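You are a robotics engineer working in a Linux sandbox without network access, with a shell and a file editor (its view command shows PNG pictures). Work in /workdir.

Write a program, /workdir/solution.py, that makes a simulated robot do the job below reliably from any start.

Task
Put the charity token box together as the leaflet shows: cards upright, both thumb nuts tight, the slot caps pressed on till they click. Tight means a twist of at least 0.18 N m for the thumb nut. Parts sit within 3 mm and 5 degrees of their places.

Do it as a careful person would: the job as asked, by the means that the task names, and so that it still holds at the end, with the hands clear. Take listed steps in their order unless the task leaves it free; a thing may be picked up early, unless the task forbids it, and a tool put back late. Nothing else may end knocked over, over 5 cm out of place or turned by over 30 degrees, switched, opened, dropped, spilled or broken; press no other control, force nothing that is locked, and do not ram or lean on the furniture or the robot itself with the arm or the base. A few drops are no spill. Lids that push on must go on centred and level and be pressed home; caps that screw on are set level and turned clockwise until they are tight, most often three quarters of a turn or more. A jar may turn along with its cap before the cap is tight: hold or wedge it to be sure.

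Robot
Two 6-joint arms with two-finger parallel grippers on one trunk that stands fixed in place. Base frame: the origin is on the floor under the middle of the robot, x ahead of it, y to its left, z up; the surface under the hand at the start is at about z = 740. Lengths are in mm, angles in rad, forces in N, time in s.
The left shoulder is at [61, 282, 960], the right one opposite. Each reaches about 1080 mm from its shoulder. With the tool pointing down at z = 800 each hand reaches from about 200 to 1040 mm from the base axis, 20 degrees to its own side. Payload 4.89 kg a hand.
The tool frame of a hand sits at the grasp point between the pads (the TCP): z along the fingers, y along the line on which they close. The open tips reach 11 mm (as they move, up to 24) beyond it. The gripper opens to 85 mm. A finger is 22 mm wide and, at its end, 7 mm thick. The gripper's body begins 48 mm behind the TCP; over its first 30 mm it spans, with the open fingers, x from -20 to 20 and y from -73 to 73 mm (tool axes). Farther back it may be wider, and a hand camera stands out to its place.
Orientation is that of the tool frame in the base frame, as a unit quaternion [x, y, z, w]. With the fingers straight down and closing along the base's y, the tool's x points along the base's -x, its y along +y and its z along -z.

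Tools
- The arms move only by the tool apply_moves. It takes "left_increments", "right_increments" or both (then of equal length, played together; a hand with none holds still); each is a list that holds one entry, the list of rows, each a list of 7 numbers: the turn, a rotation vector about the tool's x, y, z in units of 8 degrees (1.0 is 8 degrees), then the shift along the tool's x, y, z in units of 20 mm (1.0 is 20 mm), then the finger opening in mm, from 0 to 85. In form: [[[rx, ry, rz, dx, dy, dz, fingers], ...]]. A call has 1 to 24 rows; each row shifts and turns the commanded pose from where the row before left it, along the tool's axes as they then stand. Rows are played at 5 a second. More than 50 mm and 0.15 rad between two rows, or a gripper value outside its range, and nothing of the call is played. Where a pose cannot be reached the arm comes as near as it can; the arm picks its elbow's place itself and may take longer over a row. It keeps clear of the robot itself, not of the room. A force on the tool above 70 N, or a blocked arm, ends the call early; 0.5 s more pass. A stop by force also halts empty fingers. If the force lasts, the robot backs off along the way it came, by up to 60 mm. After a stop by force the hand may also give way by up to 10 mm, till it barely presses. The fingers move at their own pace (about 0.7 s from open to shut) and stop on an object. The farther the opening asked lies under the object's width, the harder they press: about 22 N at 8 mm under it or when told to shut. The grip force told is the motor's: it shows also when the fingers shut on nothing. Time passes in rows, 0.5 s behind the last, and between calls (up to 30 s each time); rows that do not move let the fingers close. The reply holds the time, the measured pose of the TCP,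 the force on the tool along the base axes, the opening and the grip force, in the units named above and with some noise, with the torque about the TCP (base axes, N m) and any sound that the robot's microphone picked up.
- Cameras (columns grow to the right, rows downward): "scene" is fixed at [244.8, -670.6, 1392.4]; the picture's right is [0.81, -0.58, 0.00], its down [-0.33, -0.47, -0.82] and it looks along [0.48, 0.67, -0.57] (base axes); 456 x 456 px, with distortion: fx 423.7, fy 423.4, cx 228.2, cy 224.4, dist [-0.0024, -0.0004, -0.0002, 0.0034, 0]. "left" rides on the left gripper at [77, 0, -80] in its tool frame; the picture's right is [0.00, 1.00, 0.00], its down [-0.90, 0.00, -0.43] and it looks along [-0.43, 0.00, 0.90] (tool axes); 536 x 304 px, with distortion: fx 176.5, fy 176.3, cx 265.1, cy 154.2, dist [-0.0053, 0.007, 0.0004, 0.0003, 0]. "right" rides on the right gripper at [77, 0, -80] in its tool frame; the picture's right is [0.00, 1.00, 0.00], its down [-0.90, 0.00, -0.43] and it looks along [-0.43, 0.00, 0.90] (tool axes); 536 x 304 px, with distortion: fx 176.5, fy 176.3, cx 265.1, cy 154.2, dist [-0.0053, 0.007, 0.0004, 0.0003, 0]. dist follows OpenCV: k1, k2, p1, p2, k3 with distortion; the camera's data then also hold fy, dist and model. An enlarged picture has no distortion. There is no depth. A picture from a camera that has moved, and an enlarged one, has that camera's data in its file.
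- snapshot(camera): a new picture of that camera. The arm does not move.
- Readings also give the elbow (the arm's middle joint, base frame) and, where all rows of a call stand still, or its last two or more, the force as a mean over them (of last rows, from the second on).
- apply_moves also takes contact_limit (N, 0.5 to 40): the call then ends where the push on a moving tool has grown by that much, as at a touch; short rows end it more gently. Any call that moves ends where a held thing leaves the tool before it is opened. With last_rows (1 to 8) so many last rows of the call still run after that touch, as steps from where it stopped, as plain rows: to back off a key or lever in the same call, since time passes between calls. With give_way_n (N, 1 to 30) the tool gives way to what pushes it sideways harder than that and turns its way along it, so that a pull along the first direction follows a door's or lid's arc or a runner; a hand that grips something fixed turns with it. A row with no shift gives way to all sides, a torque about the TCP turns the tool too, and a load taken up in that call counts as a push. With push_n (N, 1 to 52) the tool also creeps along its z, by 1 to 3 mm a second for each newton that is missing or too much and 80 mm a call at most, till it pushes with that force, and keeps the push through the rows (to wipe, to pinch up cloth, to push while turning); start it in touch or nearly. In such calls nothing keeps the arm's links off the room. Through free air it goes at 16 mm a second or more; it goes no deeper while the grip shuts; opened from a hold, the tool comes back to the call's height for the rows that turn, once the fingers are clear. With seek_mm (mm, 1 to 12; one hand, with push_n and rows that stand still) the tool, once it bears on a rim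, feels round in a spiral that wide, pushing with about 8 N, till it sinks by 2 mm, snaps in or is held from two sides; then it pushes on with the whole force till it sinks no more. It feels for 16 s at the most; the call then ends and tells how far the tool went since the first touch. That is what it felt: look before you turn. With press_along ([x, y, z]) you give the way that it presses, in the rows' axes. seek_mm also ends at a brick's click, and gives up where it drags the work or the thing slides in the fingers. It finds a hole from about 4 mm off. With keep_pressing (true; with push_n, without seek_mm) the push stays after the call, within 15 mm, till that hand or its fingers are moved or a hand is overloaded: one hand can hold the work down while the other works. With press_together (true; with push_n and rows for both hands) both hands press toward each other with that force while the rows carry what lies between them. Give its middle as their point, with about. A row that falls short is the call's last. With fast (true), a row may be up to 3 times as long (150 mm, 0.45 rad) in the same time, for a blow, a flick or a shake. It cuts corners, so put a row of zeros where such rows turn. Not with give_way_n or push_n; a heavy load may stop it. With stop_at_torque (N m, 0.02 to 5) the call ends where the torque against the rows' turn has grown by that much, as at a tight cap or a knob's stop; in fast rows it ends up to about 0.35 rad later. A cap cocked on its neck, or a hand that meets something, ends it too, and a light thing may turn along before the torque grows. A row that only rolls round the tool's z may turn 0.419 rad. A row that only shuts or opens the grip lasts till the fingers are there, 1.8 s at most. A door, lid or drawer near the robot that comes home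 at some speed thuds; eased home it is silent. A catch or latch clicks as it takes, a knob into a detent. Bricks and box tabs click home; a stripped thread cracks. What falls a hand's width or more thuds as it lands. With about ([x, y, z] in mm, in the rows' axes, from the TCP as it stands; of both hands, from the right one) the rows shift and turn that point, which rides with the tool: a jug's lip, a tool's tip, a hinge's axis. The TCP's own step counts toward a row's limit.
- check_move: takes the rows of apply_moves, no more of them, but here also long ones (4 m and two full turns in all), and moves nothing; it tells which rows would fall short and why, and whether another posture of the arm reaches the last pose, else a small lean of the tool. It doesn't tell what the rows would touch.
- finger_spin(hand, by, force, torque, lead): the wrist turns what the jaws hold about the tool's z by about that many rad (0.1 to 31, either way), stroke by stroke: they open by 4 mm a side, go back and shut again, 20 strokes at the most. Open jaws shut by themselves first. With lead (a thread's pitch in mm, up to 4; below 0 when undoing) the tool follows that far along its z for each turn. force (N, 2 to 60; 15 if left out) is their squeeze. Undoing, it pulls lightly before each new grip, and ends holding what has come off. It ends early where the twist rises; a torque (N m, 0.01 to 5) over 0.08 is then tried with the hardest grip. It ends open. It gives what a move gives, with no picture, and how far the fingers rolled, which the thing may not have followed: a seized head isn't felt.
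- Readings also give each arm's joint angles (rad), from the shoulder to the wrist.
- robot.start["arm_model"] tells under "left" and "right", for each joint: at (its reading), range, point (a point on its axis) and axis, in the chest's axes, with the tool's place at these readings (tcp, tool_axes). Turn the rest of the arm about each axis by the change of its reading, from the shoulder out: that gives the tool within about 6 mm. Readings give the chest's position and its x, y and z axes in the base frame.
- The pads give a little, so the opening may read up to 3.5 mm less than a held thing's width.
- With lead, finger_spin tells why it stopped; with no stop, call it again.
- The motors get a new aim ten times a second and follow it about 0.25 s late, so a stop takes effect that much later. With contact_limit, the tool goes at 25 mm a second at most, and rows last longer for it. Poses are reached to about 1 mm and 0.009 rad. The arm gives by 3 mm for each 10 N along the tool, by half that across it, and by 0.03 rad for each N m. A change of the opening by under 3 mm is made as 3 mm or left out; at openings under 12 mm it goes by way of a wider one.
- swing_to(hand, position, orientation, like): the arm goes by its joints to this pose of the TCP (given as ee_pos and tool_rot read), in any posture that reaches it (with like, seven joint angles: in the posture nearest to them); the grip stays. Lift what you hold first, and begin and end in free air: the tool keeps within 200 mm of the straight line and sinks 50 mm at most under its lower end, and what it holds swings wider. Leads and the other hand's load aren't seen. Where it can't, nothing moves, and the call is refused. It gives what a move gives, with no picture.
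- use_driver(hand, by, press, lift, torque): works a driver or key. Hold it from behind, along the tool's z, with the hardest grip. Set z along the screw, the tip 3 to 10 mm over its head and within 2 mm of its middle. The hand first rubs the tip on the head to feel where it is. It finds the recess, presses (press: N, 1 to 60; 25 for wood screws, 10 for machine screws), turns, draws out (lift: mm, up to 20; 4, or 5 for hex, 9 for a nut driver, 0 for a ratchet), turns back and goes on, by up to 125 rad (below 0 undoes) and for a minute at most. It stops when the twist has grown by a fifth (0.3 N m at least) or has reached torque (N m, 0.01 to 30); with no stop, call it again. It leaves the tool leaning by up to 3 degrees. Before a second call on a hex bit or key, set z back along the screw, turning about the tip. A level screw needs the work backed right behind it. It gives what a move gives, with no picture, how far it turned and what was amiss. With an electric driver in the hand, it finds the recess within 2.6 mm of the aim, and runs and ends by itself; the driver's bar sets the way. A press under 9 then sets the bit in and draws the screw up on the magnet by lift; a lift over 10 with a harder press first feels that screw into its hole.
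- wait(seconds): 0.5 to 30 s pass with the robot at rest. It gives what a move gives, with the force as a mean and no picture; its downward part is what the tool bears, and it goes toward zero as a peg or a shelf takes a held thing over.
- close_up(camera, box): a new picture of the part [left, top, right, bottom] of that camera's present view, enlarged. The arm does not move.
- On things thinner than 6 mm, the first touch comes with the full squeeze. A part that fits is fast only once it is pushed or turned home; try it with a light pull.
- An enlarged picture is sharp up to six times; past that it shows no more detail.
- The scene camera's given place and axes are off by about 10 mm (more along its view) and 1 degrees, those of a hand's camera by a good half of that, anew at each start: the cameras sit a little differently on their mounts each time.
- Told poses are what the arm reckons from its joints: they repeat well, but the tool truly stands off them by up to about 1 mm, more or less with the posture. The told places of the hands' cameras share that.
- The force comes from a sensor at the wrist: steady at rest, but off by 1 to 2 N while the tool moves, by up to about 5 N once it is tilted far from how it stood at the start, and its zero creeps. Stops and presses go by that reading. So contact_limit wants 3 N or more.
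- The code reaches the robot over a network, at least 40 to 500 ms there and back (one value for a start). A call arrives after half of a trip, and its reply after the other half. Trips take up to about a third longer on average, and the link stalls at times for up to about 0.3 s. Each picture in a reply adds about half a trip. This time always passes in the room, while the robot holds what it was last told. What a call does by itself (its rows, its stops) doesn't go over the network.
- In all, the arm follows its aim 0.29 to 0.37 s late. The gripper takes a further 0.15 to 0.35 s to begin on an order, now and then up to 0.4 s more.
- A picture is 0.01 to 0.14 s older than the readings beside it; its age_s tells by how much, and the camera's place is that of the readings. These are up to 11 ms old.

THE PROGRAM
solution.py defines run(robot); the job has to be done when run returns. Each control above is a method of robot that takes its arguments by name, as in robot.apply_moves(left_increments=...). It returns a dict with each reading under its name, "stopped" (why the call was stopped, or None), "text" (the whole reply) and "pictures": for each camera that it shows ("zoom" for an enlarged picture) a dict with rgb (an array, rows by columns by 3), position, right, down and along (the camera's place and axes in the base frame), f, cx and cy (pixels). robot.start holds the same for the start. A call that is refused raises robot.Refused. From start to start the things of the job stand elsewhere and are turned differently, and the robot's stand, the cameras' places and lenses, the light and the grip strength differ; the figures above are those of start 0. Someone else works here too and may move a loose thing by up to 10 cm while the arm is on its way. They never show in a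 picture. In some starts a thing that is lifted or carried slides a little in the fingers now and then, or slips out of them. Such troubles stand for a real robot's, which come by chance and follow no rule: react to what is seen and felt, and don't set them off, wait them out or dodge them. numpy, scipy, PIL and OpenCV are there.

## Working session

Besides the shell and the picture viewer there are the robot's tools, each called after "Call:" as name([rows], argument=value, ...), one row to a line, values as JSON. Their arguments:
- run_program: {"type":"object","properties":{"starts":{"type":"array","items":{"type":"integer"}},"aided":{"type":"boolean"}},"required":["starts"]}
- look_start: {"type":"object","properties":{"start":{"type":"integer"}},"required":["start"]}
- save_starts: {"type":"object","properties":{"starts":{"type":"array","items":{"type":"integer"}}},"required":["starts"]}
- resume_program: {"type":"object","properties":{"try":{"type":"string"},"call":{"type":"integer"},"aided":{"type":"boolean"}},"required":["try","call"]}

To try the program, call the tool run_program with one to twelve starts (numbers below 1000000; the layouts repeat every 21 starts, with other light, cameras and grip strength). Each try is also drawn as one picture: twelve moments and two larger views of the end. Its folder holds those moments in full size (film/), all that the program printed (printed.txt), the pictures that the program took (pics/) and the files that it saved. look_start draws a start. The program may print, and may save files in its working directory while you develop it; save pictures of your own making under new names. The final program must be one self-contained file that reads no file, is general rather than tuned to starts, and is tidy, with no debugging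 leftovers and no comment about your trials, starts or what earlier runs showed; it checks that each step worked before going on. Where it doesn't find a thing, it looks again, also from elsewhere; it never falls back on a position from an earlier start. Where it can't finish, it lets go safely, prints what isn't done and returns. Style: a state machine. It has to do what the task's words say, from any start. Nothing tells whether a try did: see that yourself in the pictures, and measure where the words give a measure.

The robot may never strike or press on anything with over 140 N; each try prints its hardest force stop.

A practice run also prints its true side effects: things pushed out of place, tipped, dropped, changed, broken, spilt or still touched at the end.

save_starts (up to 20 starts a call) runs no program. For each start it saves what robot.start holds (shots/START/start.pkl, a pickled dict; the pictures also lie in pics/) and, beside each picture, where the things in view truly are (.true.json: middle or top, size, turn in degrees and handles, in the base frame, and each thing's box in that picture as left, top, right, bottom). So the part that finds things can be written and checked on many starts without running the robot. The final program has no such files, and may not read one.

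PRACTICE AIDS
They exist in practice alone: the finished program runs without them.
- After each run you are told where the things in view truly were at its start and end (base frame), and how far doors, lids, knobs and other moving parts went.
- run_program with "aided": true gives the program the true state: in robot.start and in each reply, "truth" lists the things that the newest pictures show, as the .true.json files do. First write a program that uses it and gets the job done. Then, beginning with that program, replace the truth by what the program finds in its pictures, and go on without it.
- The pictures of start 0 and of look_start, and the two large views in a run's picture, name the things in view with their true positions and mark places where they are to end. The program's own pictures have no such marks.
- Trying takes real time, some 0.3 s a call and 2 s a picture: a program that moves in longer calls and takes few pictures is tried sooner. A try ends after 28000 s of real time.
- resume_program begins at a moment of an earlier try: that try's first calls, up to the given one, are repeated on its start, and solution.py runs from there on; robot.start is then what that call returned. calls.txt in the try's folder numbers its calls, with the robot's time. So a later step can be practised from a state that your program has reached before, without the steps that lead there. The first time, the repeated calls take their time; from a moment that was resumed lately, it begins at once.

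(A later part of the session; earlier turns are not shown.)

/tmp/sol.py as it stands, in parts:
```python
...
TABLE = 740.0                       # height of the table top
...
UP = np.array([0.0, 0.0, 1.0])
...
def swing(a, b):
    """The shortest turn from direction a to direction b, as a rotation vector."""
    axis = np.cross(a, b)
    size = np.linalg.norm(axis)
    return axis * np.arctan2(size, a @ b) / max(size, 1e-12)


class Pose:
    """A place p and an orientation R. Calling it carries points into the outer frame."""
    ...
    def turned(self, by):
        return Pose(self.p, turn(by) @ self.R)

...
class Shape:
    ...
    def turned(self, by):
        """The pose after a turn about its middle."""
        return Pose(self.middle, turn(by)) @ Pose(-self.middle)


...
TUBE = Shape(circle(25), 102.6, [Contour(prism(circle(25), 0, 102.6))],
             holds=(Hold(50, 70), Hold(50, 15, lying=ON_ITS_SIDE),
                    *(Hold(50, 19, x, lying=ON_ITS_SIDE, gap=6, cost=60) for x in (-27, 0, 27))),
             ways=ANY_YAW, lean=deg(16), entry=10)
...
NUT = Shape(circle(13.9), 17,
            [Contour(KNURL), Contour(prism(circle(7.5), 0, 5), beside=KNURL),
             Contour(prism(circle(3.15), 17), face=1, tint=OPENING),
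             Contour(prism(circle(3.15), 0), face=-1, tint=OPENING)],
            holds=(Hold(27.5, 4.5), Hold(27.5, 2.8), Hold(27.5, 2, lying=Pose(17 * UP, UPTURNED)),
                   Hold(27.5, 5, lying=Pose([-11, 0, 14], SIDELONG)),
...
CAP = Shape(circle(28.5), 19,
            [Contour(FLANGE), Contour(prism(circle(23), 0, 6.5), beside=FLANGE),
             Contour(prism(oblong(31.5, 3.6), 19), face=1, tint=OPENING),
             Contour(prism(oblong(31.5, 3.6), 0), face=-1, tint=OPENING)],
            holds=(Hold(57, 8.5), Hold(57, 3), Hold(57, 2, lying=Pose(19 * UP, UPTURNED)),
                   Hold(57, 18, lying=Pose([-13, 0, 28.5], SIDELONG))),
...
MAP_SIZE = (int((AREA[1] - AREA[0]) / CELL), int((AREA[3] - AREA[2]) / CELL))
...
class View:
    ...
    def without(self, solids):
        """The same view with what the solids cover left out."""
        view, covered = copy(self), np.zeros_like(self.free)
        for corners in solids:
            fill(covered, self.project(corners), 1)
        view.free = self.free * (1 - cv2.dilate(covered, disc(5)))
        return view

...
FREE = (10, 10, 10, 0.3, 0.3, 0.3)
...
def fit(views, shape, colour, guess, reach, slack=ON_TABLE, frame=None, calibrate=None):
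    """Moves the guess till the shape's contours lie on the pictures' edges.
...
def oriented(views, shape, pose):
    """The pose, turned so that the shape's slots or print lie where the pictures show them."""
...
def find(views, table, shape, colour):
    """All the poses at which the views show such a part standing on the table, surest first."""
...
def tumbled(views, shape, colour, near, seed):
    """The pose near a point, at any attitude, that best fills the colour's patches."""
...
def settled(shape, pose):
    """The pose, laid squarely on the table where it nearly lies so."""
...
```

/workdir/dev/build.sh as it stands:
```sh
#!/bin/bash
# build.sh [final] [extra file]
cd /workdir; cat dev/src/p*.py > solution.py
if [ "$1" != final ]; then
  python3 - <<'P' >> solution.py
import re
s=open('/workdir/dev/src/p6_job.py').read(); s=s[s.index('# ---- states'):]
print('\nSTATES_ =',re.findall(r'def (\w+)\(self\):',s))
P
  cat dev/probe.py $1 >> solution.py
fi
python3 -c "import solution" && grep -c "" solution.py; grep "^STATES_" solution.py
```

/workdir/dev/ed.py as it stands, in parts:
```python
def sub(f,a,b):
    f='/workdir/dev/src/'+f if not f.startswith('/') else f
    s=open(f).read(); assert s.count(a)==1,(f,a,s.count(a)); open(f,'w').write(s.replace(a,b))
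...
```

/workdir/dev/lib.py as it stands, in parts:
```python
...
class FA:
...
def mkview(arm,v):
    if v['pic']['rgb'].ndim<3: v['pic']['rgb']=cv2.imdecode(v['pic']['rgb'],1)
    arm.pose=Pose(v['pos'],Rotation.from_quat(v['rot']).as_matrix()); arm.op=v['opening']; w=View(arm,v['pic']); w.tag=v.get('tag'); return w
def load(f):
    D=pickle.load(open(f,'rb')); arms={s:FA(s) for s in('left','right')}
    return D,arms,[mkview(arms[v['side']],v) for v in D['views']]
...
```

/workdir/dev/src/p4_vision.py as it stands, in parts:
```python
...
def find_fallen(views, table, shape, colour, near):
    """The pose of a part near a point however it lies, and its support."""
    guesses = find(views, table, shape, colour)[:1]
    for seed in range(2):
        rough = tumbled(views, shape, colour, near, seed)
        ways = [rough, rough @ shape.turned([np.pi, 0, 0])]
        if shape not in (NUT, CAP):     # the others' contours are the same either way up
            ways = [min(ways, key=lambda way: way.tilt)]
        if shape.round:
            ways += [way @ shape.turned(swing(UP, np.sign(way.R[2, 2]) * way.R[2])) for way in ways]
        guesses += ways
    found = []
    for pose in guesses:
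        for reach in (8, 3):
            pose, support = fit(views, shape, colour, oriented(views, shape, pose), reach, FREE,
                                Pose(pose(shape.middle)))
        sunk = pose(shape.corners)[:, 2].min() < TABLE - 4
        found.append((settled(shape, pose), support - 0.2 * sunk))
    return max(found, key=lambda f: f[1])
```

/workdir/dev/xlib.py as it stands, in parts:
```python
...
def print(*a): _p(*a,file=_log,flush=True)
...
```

```bash
cd /workdir; for s in 1044 18; do echo "#### $s"; sed -n '/FORCED TIP/,$p' runs/027_start$s/log.txt | grep -E "FORCED|==|FALLEN|MOVED|UNSEEN|stopped|thud" | grep -v TOUCH | cut -c1-190 | head -28; done; grep -E "fit SOCKETS|FORCED" runs/027_start18/log.txt | cut -c1-75 | awk 'NR%4==0 || /FORCED/' | head -20
```

```text
#### 1044
    FORCED TIP
== NOPLAN tube behind the yellow card cpu 0.0
    FALLEN TUBE clear #272 near [902.43  25.97 740.  ] sup=0.90 mid=[889.92  24.35 794.71] tilt 90 cpu 1.1 TRUE-est=[-0.9 -0.3 -0.7] yaw-0.0 tilt90
== RELAY TUBE clear to [800.  308.7] tilt 90 from [904.07 -24.96 795.15] left lean 7/0 w 50 cost 89 cpu 1.6
    FALLEN TUBE clear #308 near [766.81 416.53 740.  ] sup=-0.09 mid=[760.29 386.43 765.59] tilt 114 cpu 1.2 TRUE-est=[ 39.7 -27.4  -0.6] yaw-0.0 tilt90
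    FALLEN TUBE clear #332 near [802.78 359.3  740.  ] sup=0.99 mid=[800.56 359.23 764.99] tilt 90 cpu 1.1 TRUE-est=[-0.6 -0.2  0. ] yaw-0.0 tilt90
== RELAY TUBE clear to [740. -80.] tilt 0 from [1056.7   397.23  740.01] left lean 25/25 w 50 cost 32 cpu 1.7
== tube behind the yellow card from [739.05 -79.78 740.  ] right lean 10/10 w 50 cost 18 cpu 1.2
    #365 apply_moves t=849.5 [] p=[798.8, -43.9, 937.8] F=[-0.1, 0.0, 0.2] T=[-0.02, -0.03, 0.0] op=38.4 stopped in row 7 (right hand): the held thing left the tool; the commanded pose is no
    MOVED NUT black [ 746.81 -182.57  740.  ] -> [ 728.03 -193.23  740.  ] tilt 0 TRUE-est=[-0.   0.2 -0.5] yaw0.0 tilt0
    FALLEN TUBE clear #379 near [ 764.19 -155.17  740.  ] sup=0.96 mid=[ 764.89 -150.87  764.98] tilt 90 cpu 1.2 TRUE-est=[0.1 0.9 0. ] yaw-0.0 tilt90
== RELAY TUBE clear to [740. -80.] tilt 0 from [ 779.21 -200.14  764.98] right lean 45/45 w 50 cost 52 cpu 1.7
== tube behind the yellow card from [740.34 -80.78 740.  ] right lean 10/10 w 50 cost 18 cpu 1.3
== RELAY TUBE clear to [740. -80.] tilt 0 from [800.13 411.54 764.99] left lean 55/35 w 50 cost 53 cpu 1.3
== tube behind the blue card from [740.28 -80.17 740.  ] left lean 10/10 w 50 cost 19 cpu 1.1
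== RELAY PLATE white to [800. 340.] tilt 0 from [886.02 204.8  740.06] left lean 0/0 w 61 cost 11 cpu 0.1
#### 18
    FORCED TIP
== NOPLAN tube behind the yellow card cpu 0.0
    FALLEN TUBE clear #189 near [820.09  25.07 740.  ] sup=0.52 mid=[812.16  19.23 803.64] tilt 66 cpu 1.1 TRUE-est=[ 2.8  2.8 -9.6] yaw-0.0 tilt90
== tube behind the yellow card from [834.41 -21.93 782.6 ] left lean 63/5 w 50 cost 80 cpu 0.8
    FALLEN TUBE clear #216 near [834.08  24.51 740.  ] sup=0.93 mid=[827.75  25.56 793.92] tilt 90 cpu 1.1 TRUE-est=[0.2 0.4 0.1] yaw-0.0 tilt90
== RELAY TUBE clear to [660.   28.7] tilt 90 from [842.23 -23.66 793.98] left lean 18/10 w 50 cost 98 cpu 1.6
    FALLEN TUBE clear #252 near [656.87  78.99 740.  ] sup=0.99 mid=[661.62  79.42 765.  ] tilt 90 cpu 1.2 TRUE-est=[0.4 0.6 0. ] yaw0.0 tilt90
== RELAY TUBE clear to [ 680. -180.] tilt 0 from [1000.66  -49.87  740.  ] right lean 30/30 w 50 cost 37 cpu 1.6
== tube behind the yellow card from [ 680.7 -180.   740. ] right lean 0/0 w 50 cost 8 cpu 1.2
== RELAY TUBE clear to [700.  80.] tilt 0 from [661.96  29.91 765.  ] left lean 55/35 w 50 cost 52 cpu 1.3
== tube behind the blue card from [700.25  80.   740.  ] left lean 0/0 w 50 cost 8 cpu 1.0
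== top plate from [796.22 219.63 740.11] left lean 5/5 w 61 cost 59 cpu 0.0
    fit SOCKETS green #114 sup=0.69 at=[821.09 -28.07 740.  ] d=[ 0.16 -0.4
    FORCED UNSEEN
    fit SOCKETS green #127 sup=0.90 at=[820.79 -27.7  740.  ] d=[ 0.79  0.3
    fit SOCKETS green #139 sup=0.68 at=[820.94 -27.85 740.  ] d=[ 0.15 -0.1
    FORCED TIP
    fit SOCKETS green #168 sup=0.86 at=[820.87 -27.73 740.  ] d=[ 0. -0.  0
    fit SOCKETS green #168 sup=0.48 at=[820.19  60.52 740.  ] d=[ 0.01  0.9
    fit SOCKETS green #196 sup=0.92 at=[820.6  -27.58 740.01] d=[-0.03 -0. 
    fit SOCKETS green #223 sup=0.91 at=[830.17 -24.7  740.  ] d=[-0.01  0.0
    fit SOCKETS green #223 sup=0.70 at=[825.79 -93.82 740.  ] d=[-0.04 -0.2
    fit SOCKETS green #259 sup=0.89 at=[830.38 -24.76 740.01] d=[0.01 0.   
    fit SOCKETS green #321 sup=0.86 at=[830.53 -24.03 740.  ] d=[ 0.15  0.7
```

```bash
cd /workdir/dev; cat > u9.py <<'E'
from lib import *
from multiprocessing import Pool
def ff(views, table, shape, colour, near, seeds=2, reaches=(8,3), flat=False):
    guesses = find(views, table, shape, colour)[:1]
    for seed in range(seeds):
        rough = tumbled(views, shape, colour, near, seed)
        ways = [rough, rough @ shape.turned([np.pi, 0, 0])]
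        if shape not in (NUT, CAP): ways = [min(ways, key=lambda way: way.tilt)]
        if shape.round:
            ways += [way @ shape.turned(swing(UP, np.sign(way.R[2, 2]) * way.R[2])) for way in ways]+[way @ shape.turned(swing(UP, UP-way.R[2,2]*way.R[2])) for way in ways if flat]
        guesses += ways
    found = []
    for pose in guesses:
        for reach in reaches:
            pose, support = fit(views, shape, colour, oriented(views, shape, pose), reach, FREE, Pose(pose(shape.middle)))
        sunk = pose(shape.corners)[:, 2].min() < TABLE - 4
        found.append((settled(shape, pose), support - 0.2 * sunk))
    return max(found, key=lambda f: f[1])
def one(d):
    try: D=pickle.load(open(d+'/data.pkl','rb'))
    except Exception as e: return []
    arms={s:FA(s) for s in('left','right')}; out=[]
    for s,(p,Q) in D['mounts'].items(): arms[s].mount=Pose(p,Q)
    for f in [f for f in D['fits'] if f['state']=='fallen'][:7]:
        sh=getattr(sol,f['shape']); key={'CARD':f['colour']+' cause','CAP':f['colour']+' slot','TUBE':'tube','NUT':'nut','PLATE':'plate'}[f['shape']]
        V=[mkview(arms[D['views'][i]['side']],D['views'][i]) for i in f['views']]
        T=[t for t in D['views'][f['views'][-1]].get('truth') or [] if key in t['name']]
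        if not T: continue
        t=min(T,key=lambda t:np.linalg.norm((t['centre']-f['near'])[:2])+100*(t['centre'][2]==809 and t['tilt']==0))
        if np.linalg.norm((t['centre']-f['near'])[:2])>45: continue
        V=[v.without([Pose(q['centre']-TUBE.middle)(TUBE.corners) for q in T if q is not t and q['tilt']==0 and sh is TUBE]) for v in V]
        r=[]
        for k in (dict(),dict(seeds=4),dict(reaches=(16,8,3)),dict(reaches=(8,8,3)),dict(flat=True),dict(flat=True,reaches=(8,8,3))):
            p,s=ff(V,np.ones(MAP_SIZE[::-1],bool),sh,f['colour'],f['near'],**k); r+=[s,min(np.linalg.norm(p(sh.middle)-q['centre']) for q in T)]
        out.append((d[-13:],f['shape'],np.array(r)))
    return out
R=[x for r in Pool(2).map(one,sorted(glob.glob('/workdir/runs/02[0-7]*'))) for x in r]
for n,s,r in R:
    if (r[1::2]>3).any() or (r[::2]<.5).any(): print(n,s,r)
a=np.array([r[2] for r in R]); print(len(a),((a[:,1::2]<3)&(a[:,::2]>=.5)).sum(0),((a[:,1::2]>3)&(a[:,::2]>=.5)).sum(0))
E
time python3 u9.py
```

```text
ns/020_start6 PLATE [ 0.27 27.31  0.27 27.31  0.3  24.97  0.3  25.07  0.27 27.31  0.3  25.07]
ns/020_start6 PLATE [ 0.19 42.76  0.19 42.76  0.19 36.42  0.18 41.03  0.19 42.76  0.18 41.03]
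ns/020_start6 PLATE [ 0.14 47.25  0.14 47.25  0.23 16.41  0.16 49.62  0.14 47.25  0.16 49.62]
s/022_start13 CARD [ 0.34 28.26  0.66  0.75  0.45 26.08  0.45 26.07  0.34 28.26  0.45 26.07]
s/022_start13 CARD [ 0.45 31.83  0.45 31.82  0.47 22.9   0.45 31.82  0.45 31.83  0.45 31.82]
s/022_start13 CARD [ 0.47 26.9   0.51 35.03  0.46 27.78  0.46 27.79  0.47 26.9   0.46 27.79]
s/022_start17 CARD [0.5  4.05 0.5  4.05 0.5  4.06 0.5  4.05 0.5  4.05 0.5  4.05]
s/022_start17 CARD [0.51 4.34 0.51 4.34 0.51 4.34 0.51 4.35 0.51 4.34 0.51 4.35]
s/022_start17 CARD [0.5  3.52 0.5  3.51 0.5  3.52 0.5  3.52 0.5  3.52 0.5  3.52]
s/022_start17 CARD [0.47 3.85 0.47 3.85 0.47 3.85 0.47 3.85 0.47 3.85 0.47 3.85]
ns/022_start4 CARD [ 0.14 38.82  0.14 38.82  0.19 43.7   0.14 38.99  0.14 38.82  0.14 38.99]
ns/022_start4 CARD [ 0.18 28.04  0.18 28.04  0.16 39.52  0.18 24.65  0.18 28.04  0.18 24.65]
ns/022_start5 NUT [ 1.   10.65  1.   10.65  1.   11.45  1.   11.46  1.   10.65  1.   11.46]
ns/022_start5 CARD [0.67 5.62 0.67 5.62 0.72 0.45 0.67 5.62 0.67 5.62 0.67 5.62]
ns/022_start9 CARD [0.63 8.71 0.63 8.71 0.61 1.02 0.63 8.71 0.63 8.71 0.63 8.71]
ns/022_start9 CARD [ 0.57 18.69  0.57 18.69  0.57 18.69  0.57 18.69  0.57 18.69  0.57 18.69]
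ns/026_start0 TUBE [0.67 8.17 0.67 8.17 0.97 0.51 0.97 0.61 0.98 0.54 0.98 0.58]
ns/027_start0 TUBE [ 0.32 17.81  0.32 17.81  0.98  0.59  0.31 18.07  0.32 17.81  0.31 13.74]
s/027_start18 TUBE [ 0.52 10.33  0.93  0.89  0.93  0.89  0.53 10.39  0.94  0.91  0.93  0.89]
114 [ 95  97 100  96  97  97] [8 9 4 7 6 6]
real	8m31.761s
user	16m14.693s
sys	0m14.888s
```

```bash
cd /workdir/dev; python3 - <<'E'
from ed import *
sub('p4_vision.py','for reach in (8, 3):','for reach in (16, 8, 3):')
E
./build.sh final; cd ..; awk 'length>100' solution.py | wc -l; python3 -m pyflakes solution.py 2>&1 | head; cp solution.py dev/final_v6.py; rm -rf dev/src_v6; cp -r dev/src dev/src_v6; md5sum solution.py; diff dev/final_v5.py solution.py | grep '^>' 
```

```text
1717
0
python3.13: No module named pyflakes
576f5d53c475b628110709e560ec3516  solution.py
> # the bare table's. Its tint weighs log R, G, B so that it falls by about 1 at the part's edge;
> # a clear part has one tint against the table and one against the green base.
>               ((-2.0, -4.0, 6.0), (2.5, -5.0, 2.8))),
> ON_ITS_SIDE = Pose([-51, 0, 25], SIDELONG)
>              holds=(Hold(50, 70), Hold(50, 15, lying=ON_ITS_SIDE),
>                     *(Hold(50, 19, x, lying=ON_ITS_SIDE, gap=6, cost=60) for x in (-27, 0, 27))),
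>         tints = np.log(profile + 6) @ np.atleast_2d(tint).T
>         fall = -8 * ndimage.gaussian_filter1d(tints, 2.5, axis=1, order=1).min(axis=2)
>         for reach in (16, 8, 3):
>     def low_route(self, arm, goal, slide):
>         """Poses that take a load to the goal close over the table, round or over what is tall.
> 
>         The load stays clear of the things even if it slides so far down in the fingers.
>         """
>         things = Relief(self.table, self.heights + max(slide - 21, 0) * (self.heights > TABLE), [])
>                 needed = [tool.p[2] + 25 - min(things.headroom(tool(body), 14),
>     @property
>     def slide(self):
>         """How much lower than it was taken the part may come to hang in the fingers."""
>         return max(18.0, self.hold.lying(self.part.shape.corners)[:, 2].max() - self.hold.depth)
> 
>     def on_the_box(self, part):
>         points = (self.base.pose.inverse() @ part.pose)(part.shape.points)
>         return np.all(abs(points[:, :2]) < BASE.outline.max(axis=0) - 8, axis=1).any()
> 
>     def plan_with(self, parts):
>         """The cheapest way to fill the place with one of the parts, if need be by a free spot."""
>         place, planners = self.place, [self.planner(part) for part in parts]
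>     def measure_held(self, view, slide, slack=IN_HAND):
>         """Finds the held part, which may have slid so far down; tells if the view shows it."""
>         part, before, pads = self.plan.part, self.carried, self.arm.pose @ Pose(10 * UP)
>         seen, to_beat = False, 0.35 if part.shape is CARD else SURE
>         for slid in np.arange(0, slide + 3, 5):
>             guess = before.raised(-slid)
>             pose, support = fit([view], part.shape, part.colour, guess, 4, slack, pads)
>                 self.hold(pose)
>                 seen, to_beat = True, support + 0.15
>         return seen
>         """The same for a card. Its own hand sees it edge-on; a slide shows only from the side."""
>             return self.measure_held(view, self.plan.slide, ASKEW)
>         before = self.carried
>         self.measure_held(side, self.plan.slide)
>         change = before.inverse() @ self.carried
>         slid = abs(change.p[2]) > 3 or change.tilt > deg(2.5)
>         if not slid:
>             self.hold(before)
>         return self.measure_held(view.without(cards), 0, IN_HAND if slid else UNSLID)
>         cover = self.built(self.base.pose, place.seat.p[2] + shape.height)
>         if shape is TUBE:
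>             cover.append(self.seat(place)(prism(shape.outline, 0, shape.entry)))    # its socket
>         views = [view.without(cover) for view in views]
>         for rest in rests if support >= SURE else ():
>     @property
>     def carried(self):
>         """The held part's pose."""
>         return self.arm.pose @ self.held
> 
>         self.arm.follow(self.relief(self.plan.part).low_route(self.arm, tool, self.plan.slide))
>             self.plan.part.pose = self.carried
>         self.bring(tool.raised(self.plan.slide + 7))
>         self.lower(tool.raised(-5), self.plan.slide + 7, 4)
>         point = self.carried(self.plan.part.shape.middle)
>         """Plans the next move; what lies loose on the box is dealt with first."""
>         on_the_box = [part for part in self.loose() if part.pose and self.on_the_box(part)]
>         if strays := [part for part in on_the_box if part not in wanted]:
>             part = strays[-1]
>             wanted = on_the_box or wanted
>             self.plan = self.place.shape is TUBE and self.plan_ahead() or self.plan_with(wanted)
>         height = plan.part.shape.entry * bool(plan.place) + plan.slide
>         self.bring(self.tool_for(plan.goal).raised(height))
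>         self.measure_held(self.close_view(self.carried, 20), self.plan.slide)
>         view = self.close_view(self.carried, 20)
>         seen = (self.measure_card(view, side) if self.place.shape is CARD
>                 else self.measure_held(view, self.plan.slide))
>         return self.insert if seen or self.place.inspected else self.inspect
```

Call:
run_program(starts=[2100,2123,2146,2168,2191,2214,2237,2260,2283,2306,2329,2351])

```text
start 2100: the program ran to its end; ended at 944 s after 317 calls; force stops 0; side effects: none; picture: runs/028_start2100/film.png
truly, at the start (base frame, mm): token tube middle [716.0, 369.0, 791.0], turned 16.0 degrees; token tube middle [913.0, 356.0, 791.0], turned -124.0 degrees; token tube middle [791.0, 441.0, 791.0], turned -11.0 degrees; top plate middle [773.0, 216.0, 746.0], turned -3.0 degrees; blue cause card middle [950.0, -248.0, 770.0], turned 28.0 degrees; yellow cause card middle [969.0, -285.0, 770.0], turned 28.0 degrees; red cause card middle [930.0, -211.0, 770.0], turned 28.0 degrees; thumb nut middle [842.0, -332.0, 748.0], turned -1.0 degrees; thumb nut middle [691.0, -64.0, 748.0], turned -151.0 degrees; blue slot cap middle [725.0, -210.0, 749.0], turned 37.0 degrees; yellow slot cap middle [933.0, -121.0, 749.0], turned 63.0 degrees; red slot cap middle [769.0, -434.0, 749.0], turned -8.0 degrees; token box base middle [797.0, 7.0, 809.0], turned -90.0 degrees
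truly, at the end (base frame, mm): token tube middle [814.0, -61.0, 809.0], turned -44.0 degrees; token tube middle [814.0, 74.0, 809.0], turned 171.0 degrees; token tube middle [814.0, 6.0, 809.0], turned -86.0 degrees; top plate middle [814.0, 5.0, 862.0], turned -90.0 degrees; blue cause card middle [753.0, 75.0, 783.0], turned -90.0 degrees; yellow cause card middle [753.0, 6.0, 783.0], turned 90.0 degrees; red cause card middle [752.0, -62.0, 783.0], turned 90.0 degrees; thumb nut middle [814.0, -129.0, 876.0], turned -15.0 degrees; thumb nut middle [815.0, 141.0, 876.0], turned -149.0 degrees; blue slot cap middle [814.0, 73.0, 872.0], turned 90.0 degrees; yellow slot cap middle [814.0, 5.0, 872.0], turned 92.0 degrees; red slot cap middle [814.0, -63.0, 872.0], turned 90.0 degrees
The token box is put together.

start 2123: the program ran to its end; ended at 913 s after 347 calls; force stops 0; side effects: none; picture: runs/028_start2123/film.png
truly, at the start (base frame, mm): token tube middle [639.0, 517.0, 791.0], turned 78.0 degrees; token tube middle [800.0, 422.0, 791.0], turned 47.0 degrees; token tube middle [857.0, 510.0, 791.0], turned -78.0 degrees; top plate middle [754.0, 312.0, 746.0], turned 7.0 degrees; blue cause card middle [917.0, -129.0, 770.0], turned -21.0 degrees; yellow cause card middle [901.0, -169.0, 770.0], turned -21.0 degrees; red cause card middle [932.0, -90.0, 770.0], turned -21.0 degrees; thumb nut middle [703.0, -212.0, 748.0], turned -129.0 degrees; thumb nut middle [935.0, -10.0, 748.0], turned 66.0 degrees; blue slot cap middle [909.0, -310.0, 749.0], turned -87.0 degrees; yellow slot cap middle [684.0, 75.0, 749.0], turned -80.0 degrees; red slot cap middle [808.0, -130.0, 749.0], turned -61.0 degrees; token box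 base middle [797.0, 115.0, 809.0], turned -84.0 degrees
truly, at the end (base frame, mm): token tube middle [822.0, 49.0, 809.0], turned 23.0 degrees; token tube middle [814.0, 117.0, 809.0], turned -12.0 degrees; token tube middle [808.0, 185.0, 809.0], turned -155.0 degrees; top plate middle [815.0, 116.0, 862.0], turned -84.0 degrees; blue cause card middle [746.0, 178.0, 783.0], turned -84.0 degrees; yellow cause card middle [753.0, 111.0, 783.0], turned 96.0 degrees; red cause card middle [760.0, 42.0, 783.0], turned -83.0 degrees; thumb nut middle [801.0, 251.0, 876.0], turned 99.0 degrees; thumb nut middle [829.0, -17.0, 876.0], turned -6.0 degrees; blue slot cap middle [808.0, 184.0, 872.0], turned -84.0 degrees; yellow slot cap middle [815.0, 116.0, 872.0], turned -83.0 degrees; red slot cap middle [822.0, 48.0, 872.0], turned -84.0 degrees
The token box is put together.

start 2146: the program ran to its end; ended at 908 s after 321 calls; force stops 0; side effects: none; picture: runs/028_start2146/film.png
truly, at the start (base frame, mm): token tube middle [648.0, 85.0, 791.0], turned -109.0 degrees; token tube middle [689.0, 266.0, 791.0], turned -135.0 degrees; token tube middle [797.0, 236.0, 791.0], turned -161.0 degrees; top plate middle [918.0, 73.0, 746.0], turned -81.0 degrees; blue cause card middle [912.0, -317.0, 770.0], turned -7.0 degrees; yellow cause card middle [907.0, -359.0, 770.0], turned -7.0 degrees; red cause card middle [917.0, -275.0, 770.0], turned -7.0 degrees; thumb nut middle [911.0, -476.0, 748.0], turned -30.0 degrees; thumb nut middle [668.0, -41.0, 748.0], turned -98.0 degrees; blue slot cap middle [815.0, -324.0, 749.0], turned -75.0 degrees; yellow slot cap middle [655.0, -358.0, 749.0], turned -92.0 degrees; red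 slot cap middle [821.0, -431.0, 749.0], turned 7.0 degrees; card rack middle [912.0, -317.0, 748.0], turned -97.0 degrees; token box base middle [790.0, -33.0, 809.0], turned -89.0 degrees
truly, at the end (base frame, mm): token tube middle [809.0, -102.0, 809.0], turned -91.0 degrees; token tube middle [808.0, -34.0, 809.0], turned 160.0 degrees; token tube middle [807.0, 35.0, 809.0], turned 137.0 degrees; top plate middle [809.0, -34.0, 862.0], turned -89.0 degrees; blue cause card middle [745.0, 35.0, 783.0], turned -89.0 degrees; yellow cause card middle [746.0, -35.0, 783.0], turned 92.0 degrees; red cause card middle [747.0, -102.0, 783.0], turned 91.0 degrees; thumb nut middle [810.0, -168.0, 876.0], turned -18.0 degrees; thumb nut middle [806.0, 102.0, 876.0], turned -104.0 degrees; blue slot cap middle [808.0, 34.0, 872.0], turned -89.0 degrees; yellow slot cap middle [809.0, -34.0, 872.0], turned -89.0 degrees; red slot cap middle [809.0, -102.0, 872.0], turned 90.0 degrees
The token box is put together.

start 2168: the program ran to its end; ended at 1863 s after 507 calls; force stops 0; side effects: none; picture: runs/028_start2168/film.png
truly, at the start (base frame, mm): token tube middle [696.0, 596.0, 791.0], turned 10.0 degrees; token tube middle [956.0, 370.0, 791.0], turned -82.0 degrees; token tube middle [942.0, 530.0, 791.0], turned 179.0 degrees; top plate middle [688.0, 341.0, 746.0], turned 91.0 degrees; blue cause card middle [859.0, -71.0, 770.0], turned 2.0 degrees; yellow cause card middle [861.0, -113.0, 770.0], turned 2.0 degrees; red cause card middle [858.0, -29.0, 770.0], turned 2.0 degrees; thumb nut middle [767.0, -5.0, 748.0], turned 154.0 degrees; thumb nut middle [961.0, 302.0, 748.0], turned 128.0 degrees; blue slot cap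 middle [780.0, -239.0, 749.0], turned -34.0 degrees; yellow slot cap middle [1039.0, -167.0, 749.0], turned 121.0 degrees; red slot cap middle [981.0, 102.0, 749.0], turned -35.0 degrees; token box base middle [831.0, 208.0, 809.0], turned -85.0 degrees; card rack middle [859.0, -71.0, 748.0], turned -88.0 degrees
truly, at the end (base frame, mm): token tube middle [855.0, 142.0, 809.0], turned -62.0 degrees; token tube middle [843.0, 277.0, 809.0], turned -141.0 degrees; token tube middle [850.0, 209.0, 809.0], turned 105.0 degrees; top plate middle [850.0, 209.0, 862.0], turned -85.0 degrees; blue cause card middle [781.0, 272.0, 783.0], turned -85.0 degrees; yellow cause card middle [788.0, 203.0, 783.0], turned -85.0 degrees; red cause card middle [794.0, 137.0, 783.0], turned 95.0 degrees; thumb nut middle [861.0, 75.0, 876.0], turned 112.0 degrees; thumb nut middle [837.0, 344.0, 876.0], turned 124.0 degrees; blue slot cap middle [843.0, 277.0, 872.0], turned -85.0 degrees; yellow slot cap middle [850.0, 209.0, 872.0], turned 95.0 degrees; red slot cap middle [856.0, 141.0, 872.0], turned 95.0 degrees
The token box is put together.

start 2191: the program ran to its end; ended at 1035 s after 365 calls; force stops 0; side effects: none; picture: runs/028_start2191/film.png
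truly, at the start (base frame, mm): token tube middle [710.0, 25.0, 791.0], turned 98.0 degrees; token tube middle [1045.0, 290.0, 791.0], turned -101.0 degrees; token tube middle [814.0, 390.0, 791.0], turned 150.0 degrees; top plate middle [843.0, 192.0, 746.0], turned -1.0 degrees; blue cause card middle [825.0, -302.0, 770.0], turned -26.0 degrees; yellow cause card middle [807.0, -339.0, 770.0], turned -26.0 degrees; red cause card middle [843.0, -264.0, 770.0], turned -26.0 degrees; thumb nut middle [695.0, -126.0, 748.0], turned -28.0 degrees; thumb nut middle [933.0, -175.0, 748.0], turned 82.0 degrees; blue slot cap middle [696.0, -509.0, 749.0], turned -124.0 degrees; yellow slot cap middle [900.0, -528.0, 749.0], turned -18.0 degrees; red slot cap middle [1012.0, -38.0, 749.0], turned 40.0 degrees; card rack middle [825.0, -302.0, 748.0], turned -116.0 degrees; token box base middle [836.0, -60.0, 809.0], turned -96.0 degrees
truly, at the end (base frame, mm): token tube middle [845.0, -130.0, 809.0], turned 116.0 degrees; token tube middle [860.0, 6.0, 809.0], turned -154.0 degrees; token tube middle [853.0, -62.0, 809.0], turned 70.0 degrees; top plate middle [852.0, -62.0, 862.0], turned -96.0 degrees; blue cause card middle [799.0, 12.0, 783.0], turned -97.0 degrees; yellow cause card middle [792.0, -56.0, 783.0], turned 84.0 degrees; red cause card middle [784.0, -123.0, 783.0], turned 84.0 degrees; thumb nut middle [868.0, 73.0, 876.0], turned -60.0 degrees; thumb nut middle [839.0, -196.0, 876.0], turned -43.0 degrees; blue slot cap middle [860.0, 6.0, 872.0], turned -95.0 degrees; yellow slot cap middle [852.0, -62.0, 872.0], turned 84.0 degrees; red slot cap middle [845.0, -129.0, 872.0], turned 84.0 degrees
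The token box is put together.

start 2214: the program ran to its end; ended at 836 s after 350 calls; force stops 0; side effects: none; picture: runs/028_start2214/film.png
truly, at the start (base frame, mm): token tube middle [869.0, 423.0, 791.0], turned 69.0 degrees; token tube middle [834.0, 293.0, 791.0], turned 79.0 degrees; token tube middle [1004.0, 31.0, 791.0], turned -125.0 degrees; top plate middle [903.0, 181.0, 746.0], turned -2.0 degrees; blue cause card middle [831.0, -261.0, 770.0], turned -34.0 degrees; yellow cause card middle [808.0, -295.0, 770.0], turned -34.0 degrees; red cause card middle [854.0, -226.0, 770.0], turned -34.0 degrees; thumb nut middle [912.0, -310.0, 748.0], turned -143.0 degrees; thumb nut middle [763.0, -67.0, 748.0], turned 171.0 degrees; blue slot cap middle [804.0, -415.0, 749.0], turned -61.0 degrees; yellow slot cap middle [720.0, -299.0, 749.0], turned -116.0 degrees; red slot cap middle [995.0, -174.0, 749.0], turned -90.0 degrees; card rack middle [831.0, -261.0, 748.0], turned -124.0 degrees; token box base middle [866.0, -25.0, 809.0], turned -94.0 degrees
truly, at the end (base frame, mm): token tube middle [884.0, -26.0, 809.0], turned 3.0 degrees; token tube middle [880.0, -95.0, 809.0], turned 48.0 degrees; token tube middle [889.0, 41.0, 809.0], turned -174.0 degrees; top plate middle [884.0, -27.0, 862.0], turned -94.0 degrees; blue cause card middle [828.0, 46.0, 783.0], turned -94.0 degrees; yellow cause card middle [823.0, -22.0, 783.0], turned 86.0 degrees; red cause card middle [818.0, -91.0, 783.0], turned 86.0 degrees; thumb nut middle [875.0, -161.0, 876.0], turned -153.0 degrees; thumb nut middle [893.0, 108.0, 876.0], turned 154.0 degrees; blue slot cap middle [889.0, 40.0, 872.0], turned -93.0 degrees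; yellow slot cap middle [884.0, -27.0, 872.0], turned -94.0 degrees; red slot cap middle [879.0, -95.0, 872.0], turned -93.0 degrees
The token box is put together.

start 2237: the program ran to its end; ended at 1004 s after 385 calls; force stops 0; side effects: none; picture: runs/028_start2237/film.png
truly, at the start (base frame, mm): token tube middle [719.0, 406.0, 791.0], turned -79.0 degrees; token tube middle [858.0, 435.0, 791.0], turned 24.0 degrees; token tube middle [698.0, 311.0, 791.0], turned 67.0 degrees; top plate middle [859.0, 229.0, 746.0], turned 1.0 degrees; blue cause card middle [833.0, -213.0, 770.0], turned -14.0 degrees; yellow cause card middle [823.0, -254.0, 770.0], turned -14.0 degrees; red cause card middle [844.0, -173.0, 770.0], turned -14.0 degrees; thumb nut middle [673.0, 175.0, 748.0], turned -24.0 degrees; thumb nut middle [963.0, -46.0, 748.0], turned 107.0 degrees; blue slot cap middle [962.0, -331.0, 749.0], turned -119.0 degrees; yellow slot cap middle [811.0, -466.0, 749.0], turned 73.0 degrees; red slot cap middle [710.0, -222.0, 749.0], turned 98.0 degrees; card rack middle [833.0, -213.0, 748.0], turned -104.0 degrees; token box base middle [815.0, 25.0, 809.0], turned -90.0 degrees
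truly, at the end (base frame, mm): token tube middle [833.0, 24.0, 809.0], turned -149.0 degrees; token tube middle [833.0, 92.0, 809.0], turned -41.0 degrees; token tube middle [833.0, -44.0, 809.0], turned 20.0 degrees; top plate middle [833.0, 23.0, 862.0], turned -90.0 degrees; blue cause card middle [772.0, 93.0, 783.0], turned -90.0 degrees; yellow cause card middle [771.0, 24.0, 783.0], turned 90.0 degrees; red cause card middle [771.0, -45.0, 783.0], turned 90.0 degrees; thumb nut middle [833.0, 159.0, 876.0], turned -59.0 degrees; thumb nut middle [833.0, -111.0, 876.0], turned 26.0 degrees; blue slot cap middle [833.0, 91.0, 872.0], turned -89.0 degrees; yellow slot cap middle [833.0, 23.0, 872.0], turned 90.0 degrees; red slot cap middle [833.0, -45.0, 872.0], turned 90.0 degrees
The token box is put together.

start 2260: the program ran to its end; ended at 1119 s after 390 calls; force stops 0; side effects: none; picture: runs/028_start2260/film.png
truly, at the start (base frame, mm): token tube middle [630.0, 208.0, 791.0], turned -56.0 degrees; token tube middle [621.0, 369.0, 791.0], turned -124.0 degrees; token tube middle [731.0, 466.0, 791.0], turned 146.0 degrees; top plate middle [838.0, 337.0, 746.0], turned -7.0 degrees; blue cause card middle [890.0, -172.0, 770.0], turned 6.0 degrees; yellow cause card middle [895.0, -214.0, 770.0], turned 6.0 degrees; red cause card middle [885.0, -130.0, 770.0], turned 6.0 degrees; thumb nut middle [635.0, -145.0, 748.0], turned -144.0 degrees; thumb nut middle [950.0, -64.0, 748.0], turned 122.0 degrees; blue slot cap middle [659.0, -56.0, 749.0], turned 37.0 degrees; yellow slot cap middle [779.0, -351.0, 749.0], turned -178.0 degrees; red slot cap middle [863.0, -299.0, 749.0], turned -52.0 degrees; card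 rack middle [890.0, -172.0, 748.0], turned -84.0 degrees; token box base middle [775.0, 86.0, 809.0], turned -89.0 degrees
truly, at the end (base frame, mm): token tube middle [793.0, 85.0, 809.0], turned -101.0 degrees; token tube middle [795.0, 17.0, 809.0], turned 179.0 degrees; token tube middle [793.0, 155.0, 809.0], turned 77.0 degrees; top plate middle [794.0, 86.0, 862.0], turned -89.0 degrees; blue cause card middle [730.0, 153.0, 783.0], turned -90.0 degrees; yellow cause card middle [732.0, 85.0, 783.0], turned 91.0 degrees; red cause card middle [733.0, 17.0, 783.0], turned 90.0 degrees; thumb nut middle [792.0, 221.0, 876.0], turned -133.0 degrees; thumb nut middle [795.0, -49.0, 876.0], turned 114.0 degrees; blue slot cap middle [794.0, 154.0, 872.0], turned 91.0 degrees; yellow slot cap middle [794.0, 86.0, 872.0], turned -89.0 degrees; red slot cap middle [795.0, 18.0, 872.0], turned -90.0 degrees
The token box is put together.

start 2283: the program ran to its end; ended at 1001 s after 403 calls; force stops 0; side effects: none; picture: runs/028_start2283/film.png
truly, at the start (base frame, mm): token tube middle [1056.0, 397.0, 791.0], turned 20.0 degrees; token tube middle [835.0, 309.0, 791.0], turned 82.0 degrees; token tube middle [870.0, 399.0, 791.0], turned 31.0 degrees; top plate middle [886.0, 205.0, 746.0], turned 1.0 degrees; blue cause card middle [918.0, -288.0, 770.0], turned 3.0 degrees; yellow cause card middle [920.0, -330.0, 770.0], turned 3.0 degrees; red cause card middle [915.0, -246.0, 770.0], turned 3.0 degrees; thumb nut middle [746.0, -182.0, 748.0], turned 106.0 degrees; thumb nut middle [710.0, -235.0, 748.0], turned 60.0 degrees; blue slot cap middle [764.0, -449.0, 749.0], turned -41.0 degrees; yellow slot cap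 middle [834.0, -235.0, 749.0], turned -19.0 degrees; red slot cap middle [760.0, 15.0, 749.0], turned -42.0 degrees; card rack middle [918.0, -288.0, 748.0], turned -87.0 degrees; token box base middle [885.0, -28.0, 809.0], turned -95.0 degrees
truly, at the end (base frame, mm): token tube middle [912.0, 39.0, 809.0], turned -47.0 degrees; token tube middle [897.0, -97.0, 809.0], turned 73.0 degrees; token tube middle [905.0, -29.0, 809.0], turned -49.0 degrees; top plate middle [905.0, -30.0, 862.0], turned -96.0 degrees; blue cause card middle [850.0, 44.0, 783.0], turned -96.0 degrees; yellow cause card middle [843.0, -24.0, 783.0], turned 84.0 degrees; red cause card middle [837.0, -91.0, 783.0], turned 84.0 degrees; thumb nut middle [919.0, 105.0, 876.0], turned 108.0 degrees; thumb nut middle [891.0, -163.0, 876.0], turned 49.0 degrees; blue slot cap middle [912.0, 38.0, 872.0], turned 85.0 degrees; yellow slot cap middle [905.0, -30.0, 872.0], turned 84.0 degrees; red slot cap middle [899.0, -98.0, 872.0], turned -96.0 degrees
The token box is put together.

start 2306: the program ran to its end; ended at 980 s after 384 calls; force stops 0; side effects: none; picture: runs/028_start2306/film.png
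truly, at the start (base frame, mm): token tube middle [709.0, 101.0, 791.0], turned -28.0 degrees; token tube middle [922.0, 332.0, 791.0], turned -144.0 degrees; token tube middle [1093.0, 248.0, 791.0], turned -61.0 degrees; top plate middle [845.0, 223.0, 746.0], turned -5.0 degrees; blue cause card middle [780.0, -281.0, 770.0], turned 2.0 degrees; yellow cause card middle [781.0, -323.0, 770.0], turned 2.0 degrees; red cause card middle [778.0, -239.0, 770.0], turned 2.0 degrees; thumb nut middle [641.0, -334.0, 748.0], turned 54.0 degrees; thumb nut middle [972.0, 23.0, 748.0], turned -77.0 degrees; blue slot cap middle [688.0, -120.0, 749.0], turned 180.0 degrees; yellow slot cap middle [872.0, -243.0, 749.0], turned -139.0 degrees; red slot cap middle [987.0, -168.0, 749.0], turned 98.0 degrees; card rack middle [780.0, -281.0, 748.0], turned -88.0 degrees
truly, at the end (base frame, mm): token tube middle [838.0, -51.0, 809.0], turned -23.0 degrees; token tube middle [844.0, 18.0, 809.0], turned 150.0 degrees; token tube middle [850.0, 86.0, 809.0], turned -120.0 degrees; top plate middle [845.0, 17.0, 862.0], turned -95.0 degrees; blue cause card middle [788.0, 91.0, 783.0], turned -94.0 degrees; yellow cause card middle [783.0, 22.0, 783.0], turned 86.0 degrees; red cause card middle [777.0, -46.0, 783.0], turned 85.0 degrees; thumb nut middle [833.0, -118.0, 876.0], turned 45.0 degrees; thumb nut middle [855.0, 151.0, 876.0], turned -93.0 degrees; blue slot cap middle [850.0, 85.0, 872.0], turned -94.0 degrees; yellow slot cap middle [845.0, 17.0, 872.0], turned -95.0 degrees; red slot cap middle [839.0, -51.0, 872.0], turned 86.0 degrees
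The token box is put together.

start 2329: the program ran to its end; ended at 888 s after 330 calls; force stops 0; side effects: none; picture: runs/028_start2329/film.png
truly, at the start (base frame, mm): token tube middle [714.0, 419.0, 791.0], turned -106.0 degrees; token tube middle [723.0, 252.0, 791.0], turned 159.0 degrees; token tube middle [902.0, 307.0, 791.0], turned 94.0 degrees; top plate middle [1008.0, 157.0, 746.0], turned -101.0 degrees; blue cause card middle [938.0, -193.0, 770.0], turned -8.0 degrees; yellow cause card middle [932.0, -234.0, 770.0], turned -8.0 degrees; red cause card middle [944.0, -151.0, 770.0], turned -8.0 degrees; thumb nut middle [638.0, -252.0, 748.0], turned -102.0 degrees; thumb nut middle [706.0, 19.0, 748.0], turned -86.0 degrees; blue slot cap middle [796.0, -328.0, 749.0], turned 41.0 degrees; yellow slot cap middle [850.0, -206.0, 749.0], turned 100.0 degrees; red slot cap middle [676.0, -174.0, 749.0], turned 35.0 degrees; token box base middle [820.0, 59.0, 809.0], turned -96.0 degrees
truly, at the end (base frame, mm): token tube middle [831.0, -11.0, 809.0], turned -166.0 degrees; token tube middle [838.0, 57.0, 809.0], turned 100.0 degrees; token tube middle [845.0, 126.0, 809.0], turned 30.0 degrees; top plate middle [837.0, 57.0, 862.0], turned -96.0 degrees; blue cause card middle [782.0, 132.0, 783.0], turned -96.0 degrees; yellow cause card middle [776.0, 63.0, 783.0], turned 84.0 degrees; red cause card middle [770.0, -4.0, 783.0], turned 84.0 degrees; thumb nut middle [825.0, -77.0, 876.0], turned -117.0 degrees; thumb nut middle [851.0, 192.0, 876.0], turned -66.0 degrees; blue slot cap middle [844.0, 124.0, 872.0], turned 86.0 degrees; yellow slot cap middle [837.0, 57.0, 872.0], turned 84.0 degrees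; red slot cap middle [831.0, -11.0, 872.0], turned 84.0 degrees
The token box is put together.

start 2351: the program ran to its end; ended at 936 s after 311 calls; force stops 0; side effects: none; picture: runs/028_start2351/film.png
truly, at the start (base frame, mm): token tube middle [632.0, 250.0, 791.0], turned -101.0 degrees; token tube middle [694.0, 601.0, 791.0], turned -121.0 degrees; token tube middle [912.0, 635.0, 791.0], turned -3.0 degrees; top plate middle [770.0, 461.0, 746.0], turned 15.0 degrees; blue cause card middle [871.0, -4.0, 770.0], turned -4.0 degrees; yellow cause card middle [868.0, -46.0, 770.0], turned -4.0 degrees; red cause card middle [874.0, 38.0, 770.0], turned -4.0 degrees; thumb nut middle [657.0, 168.0, 748.0], turned 39.0 degrees; thumb nut middle [947.0, 198.0, 748.0], turned 153.0 degrees; blue slot cap middle [740.0, 12.0, 749.0], turned -168.0 degrees; yellow slot cap middle [761.0, -175.0, 749.0], turned -21.0 degrees; red slot cap middle [965.0, 50.0, 749.0], turned 141.0 degrees; token box base middle [780.0, 240.0, 809.0], turned -83.0 degrees; card rack middle [871.0, -4.0, 748.0], turned -94.0 degrees
truly, at the end (base frame, mm): token tube middle [805.0, 175.0, 809.0], turned -135.0 degrees; token tube middle [797.0, 242.0, 809.0], turned 155.0 degrees; token tube middle [789.0, 309.0, 809.0], turned -87.0 degrees; top plate middle [798.0, 242.0, 862.0], turned -83.0 degrees; blue cause card middle [728.0, 303.0, 783.0], turned -83.0 degrees; yellow cause card middle [736.0, 235.0, 783.0], turned -84.0 degrees; red cause card middle [745.0, 167.0, 783.0], turned 97.0 degrees; thumb nut middle [782.0, 376.0, 876.0], turned 25.0 degrees; thumb nut middle [813.0, 108.0, 876.0], turned -12.0 degrees; blue slot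 cap middle [790.0, 309.0, 872.0], turned -83.0 degrees; yellow slot cap middle [798.0, 242.0, 872.0], turned 97.0 degrees; red slot cap middle [806.0, 174.0, 872.0], turned -83.0 degrees
The token box is put together.
```

```bash
cd /workdir; ls runs/028_start2100 runs/028_start2100/film; for d in runs/028_*; do echo $d spins $(grep -c finger_spin $d/calls.txt) other: $(grep -vcE "^[0-9]+ [0-9.]+ s \w+$" $d/calls.txt); done; python3 - <<'E'
import glob,cv2,numpy as np
ims=[cv2.resize(cv2.imread(sorted(glob.glob(d+'/film/*'))[-1]),(440,330),interpolation=cv2.INTER_AREA) for d in sorted(glob.glob('/workdir/runs/028_*'))]
cv2.imwrite('/workdir/view/ends028.png',np.vstack([np.hstack(ims[i:i+4]) for i in (0,4,8)]))
E
md5sum solution.py dev/final_v6.py; grep -nE "open\(|pickle|truth|import os" solution.py
```

```text
runs/028_start2100:
calls.txt
film
film.png
pics
printed.txt
solution.py

runs/028_start2100/film:
00_0s.png
01_26s.png
02_53s.png
03_91s.png
04_130s.png
05_165s.png
06_210s.png
07_265s.png
08_332s.png
09_570s.png
10_794s.png
11_944s.png
runs/028_start2100 spins 6 other: 0
runs/028_start2123 spins 6 other: 0
runs/028_start2146 spins 6 other: 0
runs/028_start2168 spins 18 other: 0
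runs/028_start2191 spins 6 other: 0
runs/028_start2214 spins 6 other: 0
runs/028_start2237 spins 6 other: 0
runs/028_start2260 spins 6 other: 0
runs/028_start2283 spins 6 other: 0
runs/028_start2306 spins 6 other: 0
runs/028_start2329 spins 6 other: 0
runs/028_start2351 spins 6 other: 0
576f5d53c475b628110709e560ec3516  solution.py
576f5d53c475b628110709e560ec3516  dev/final_v6.py
```

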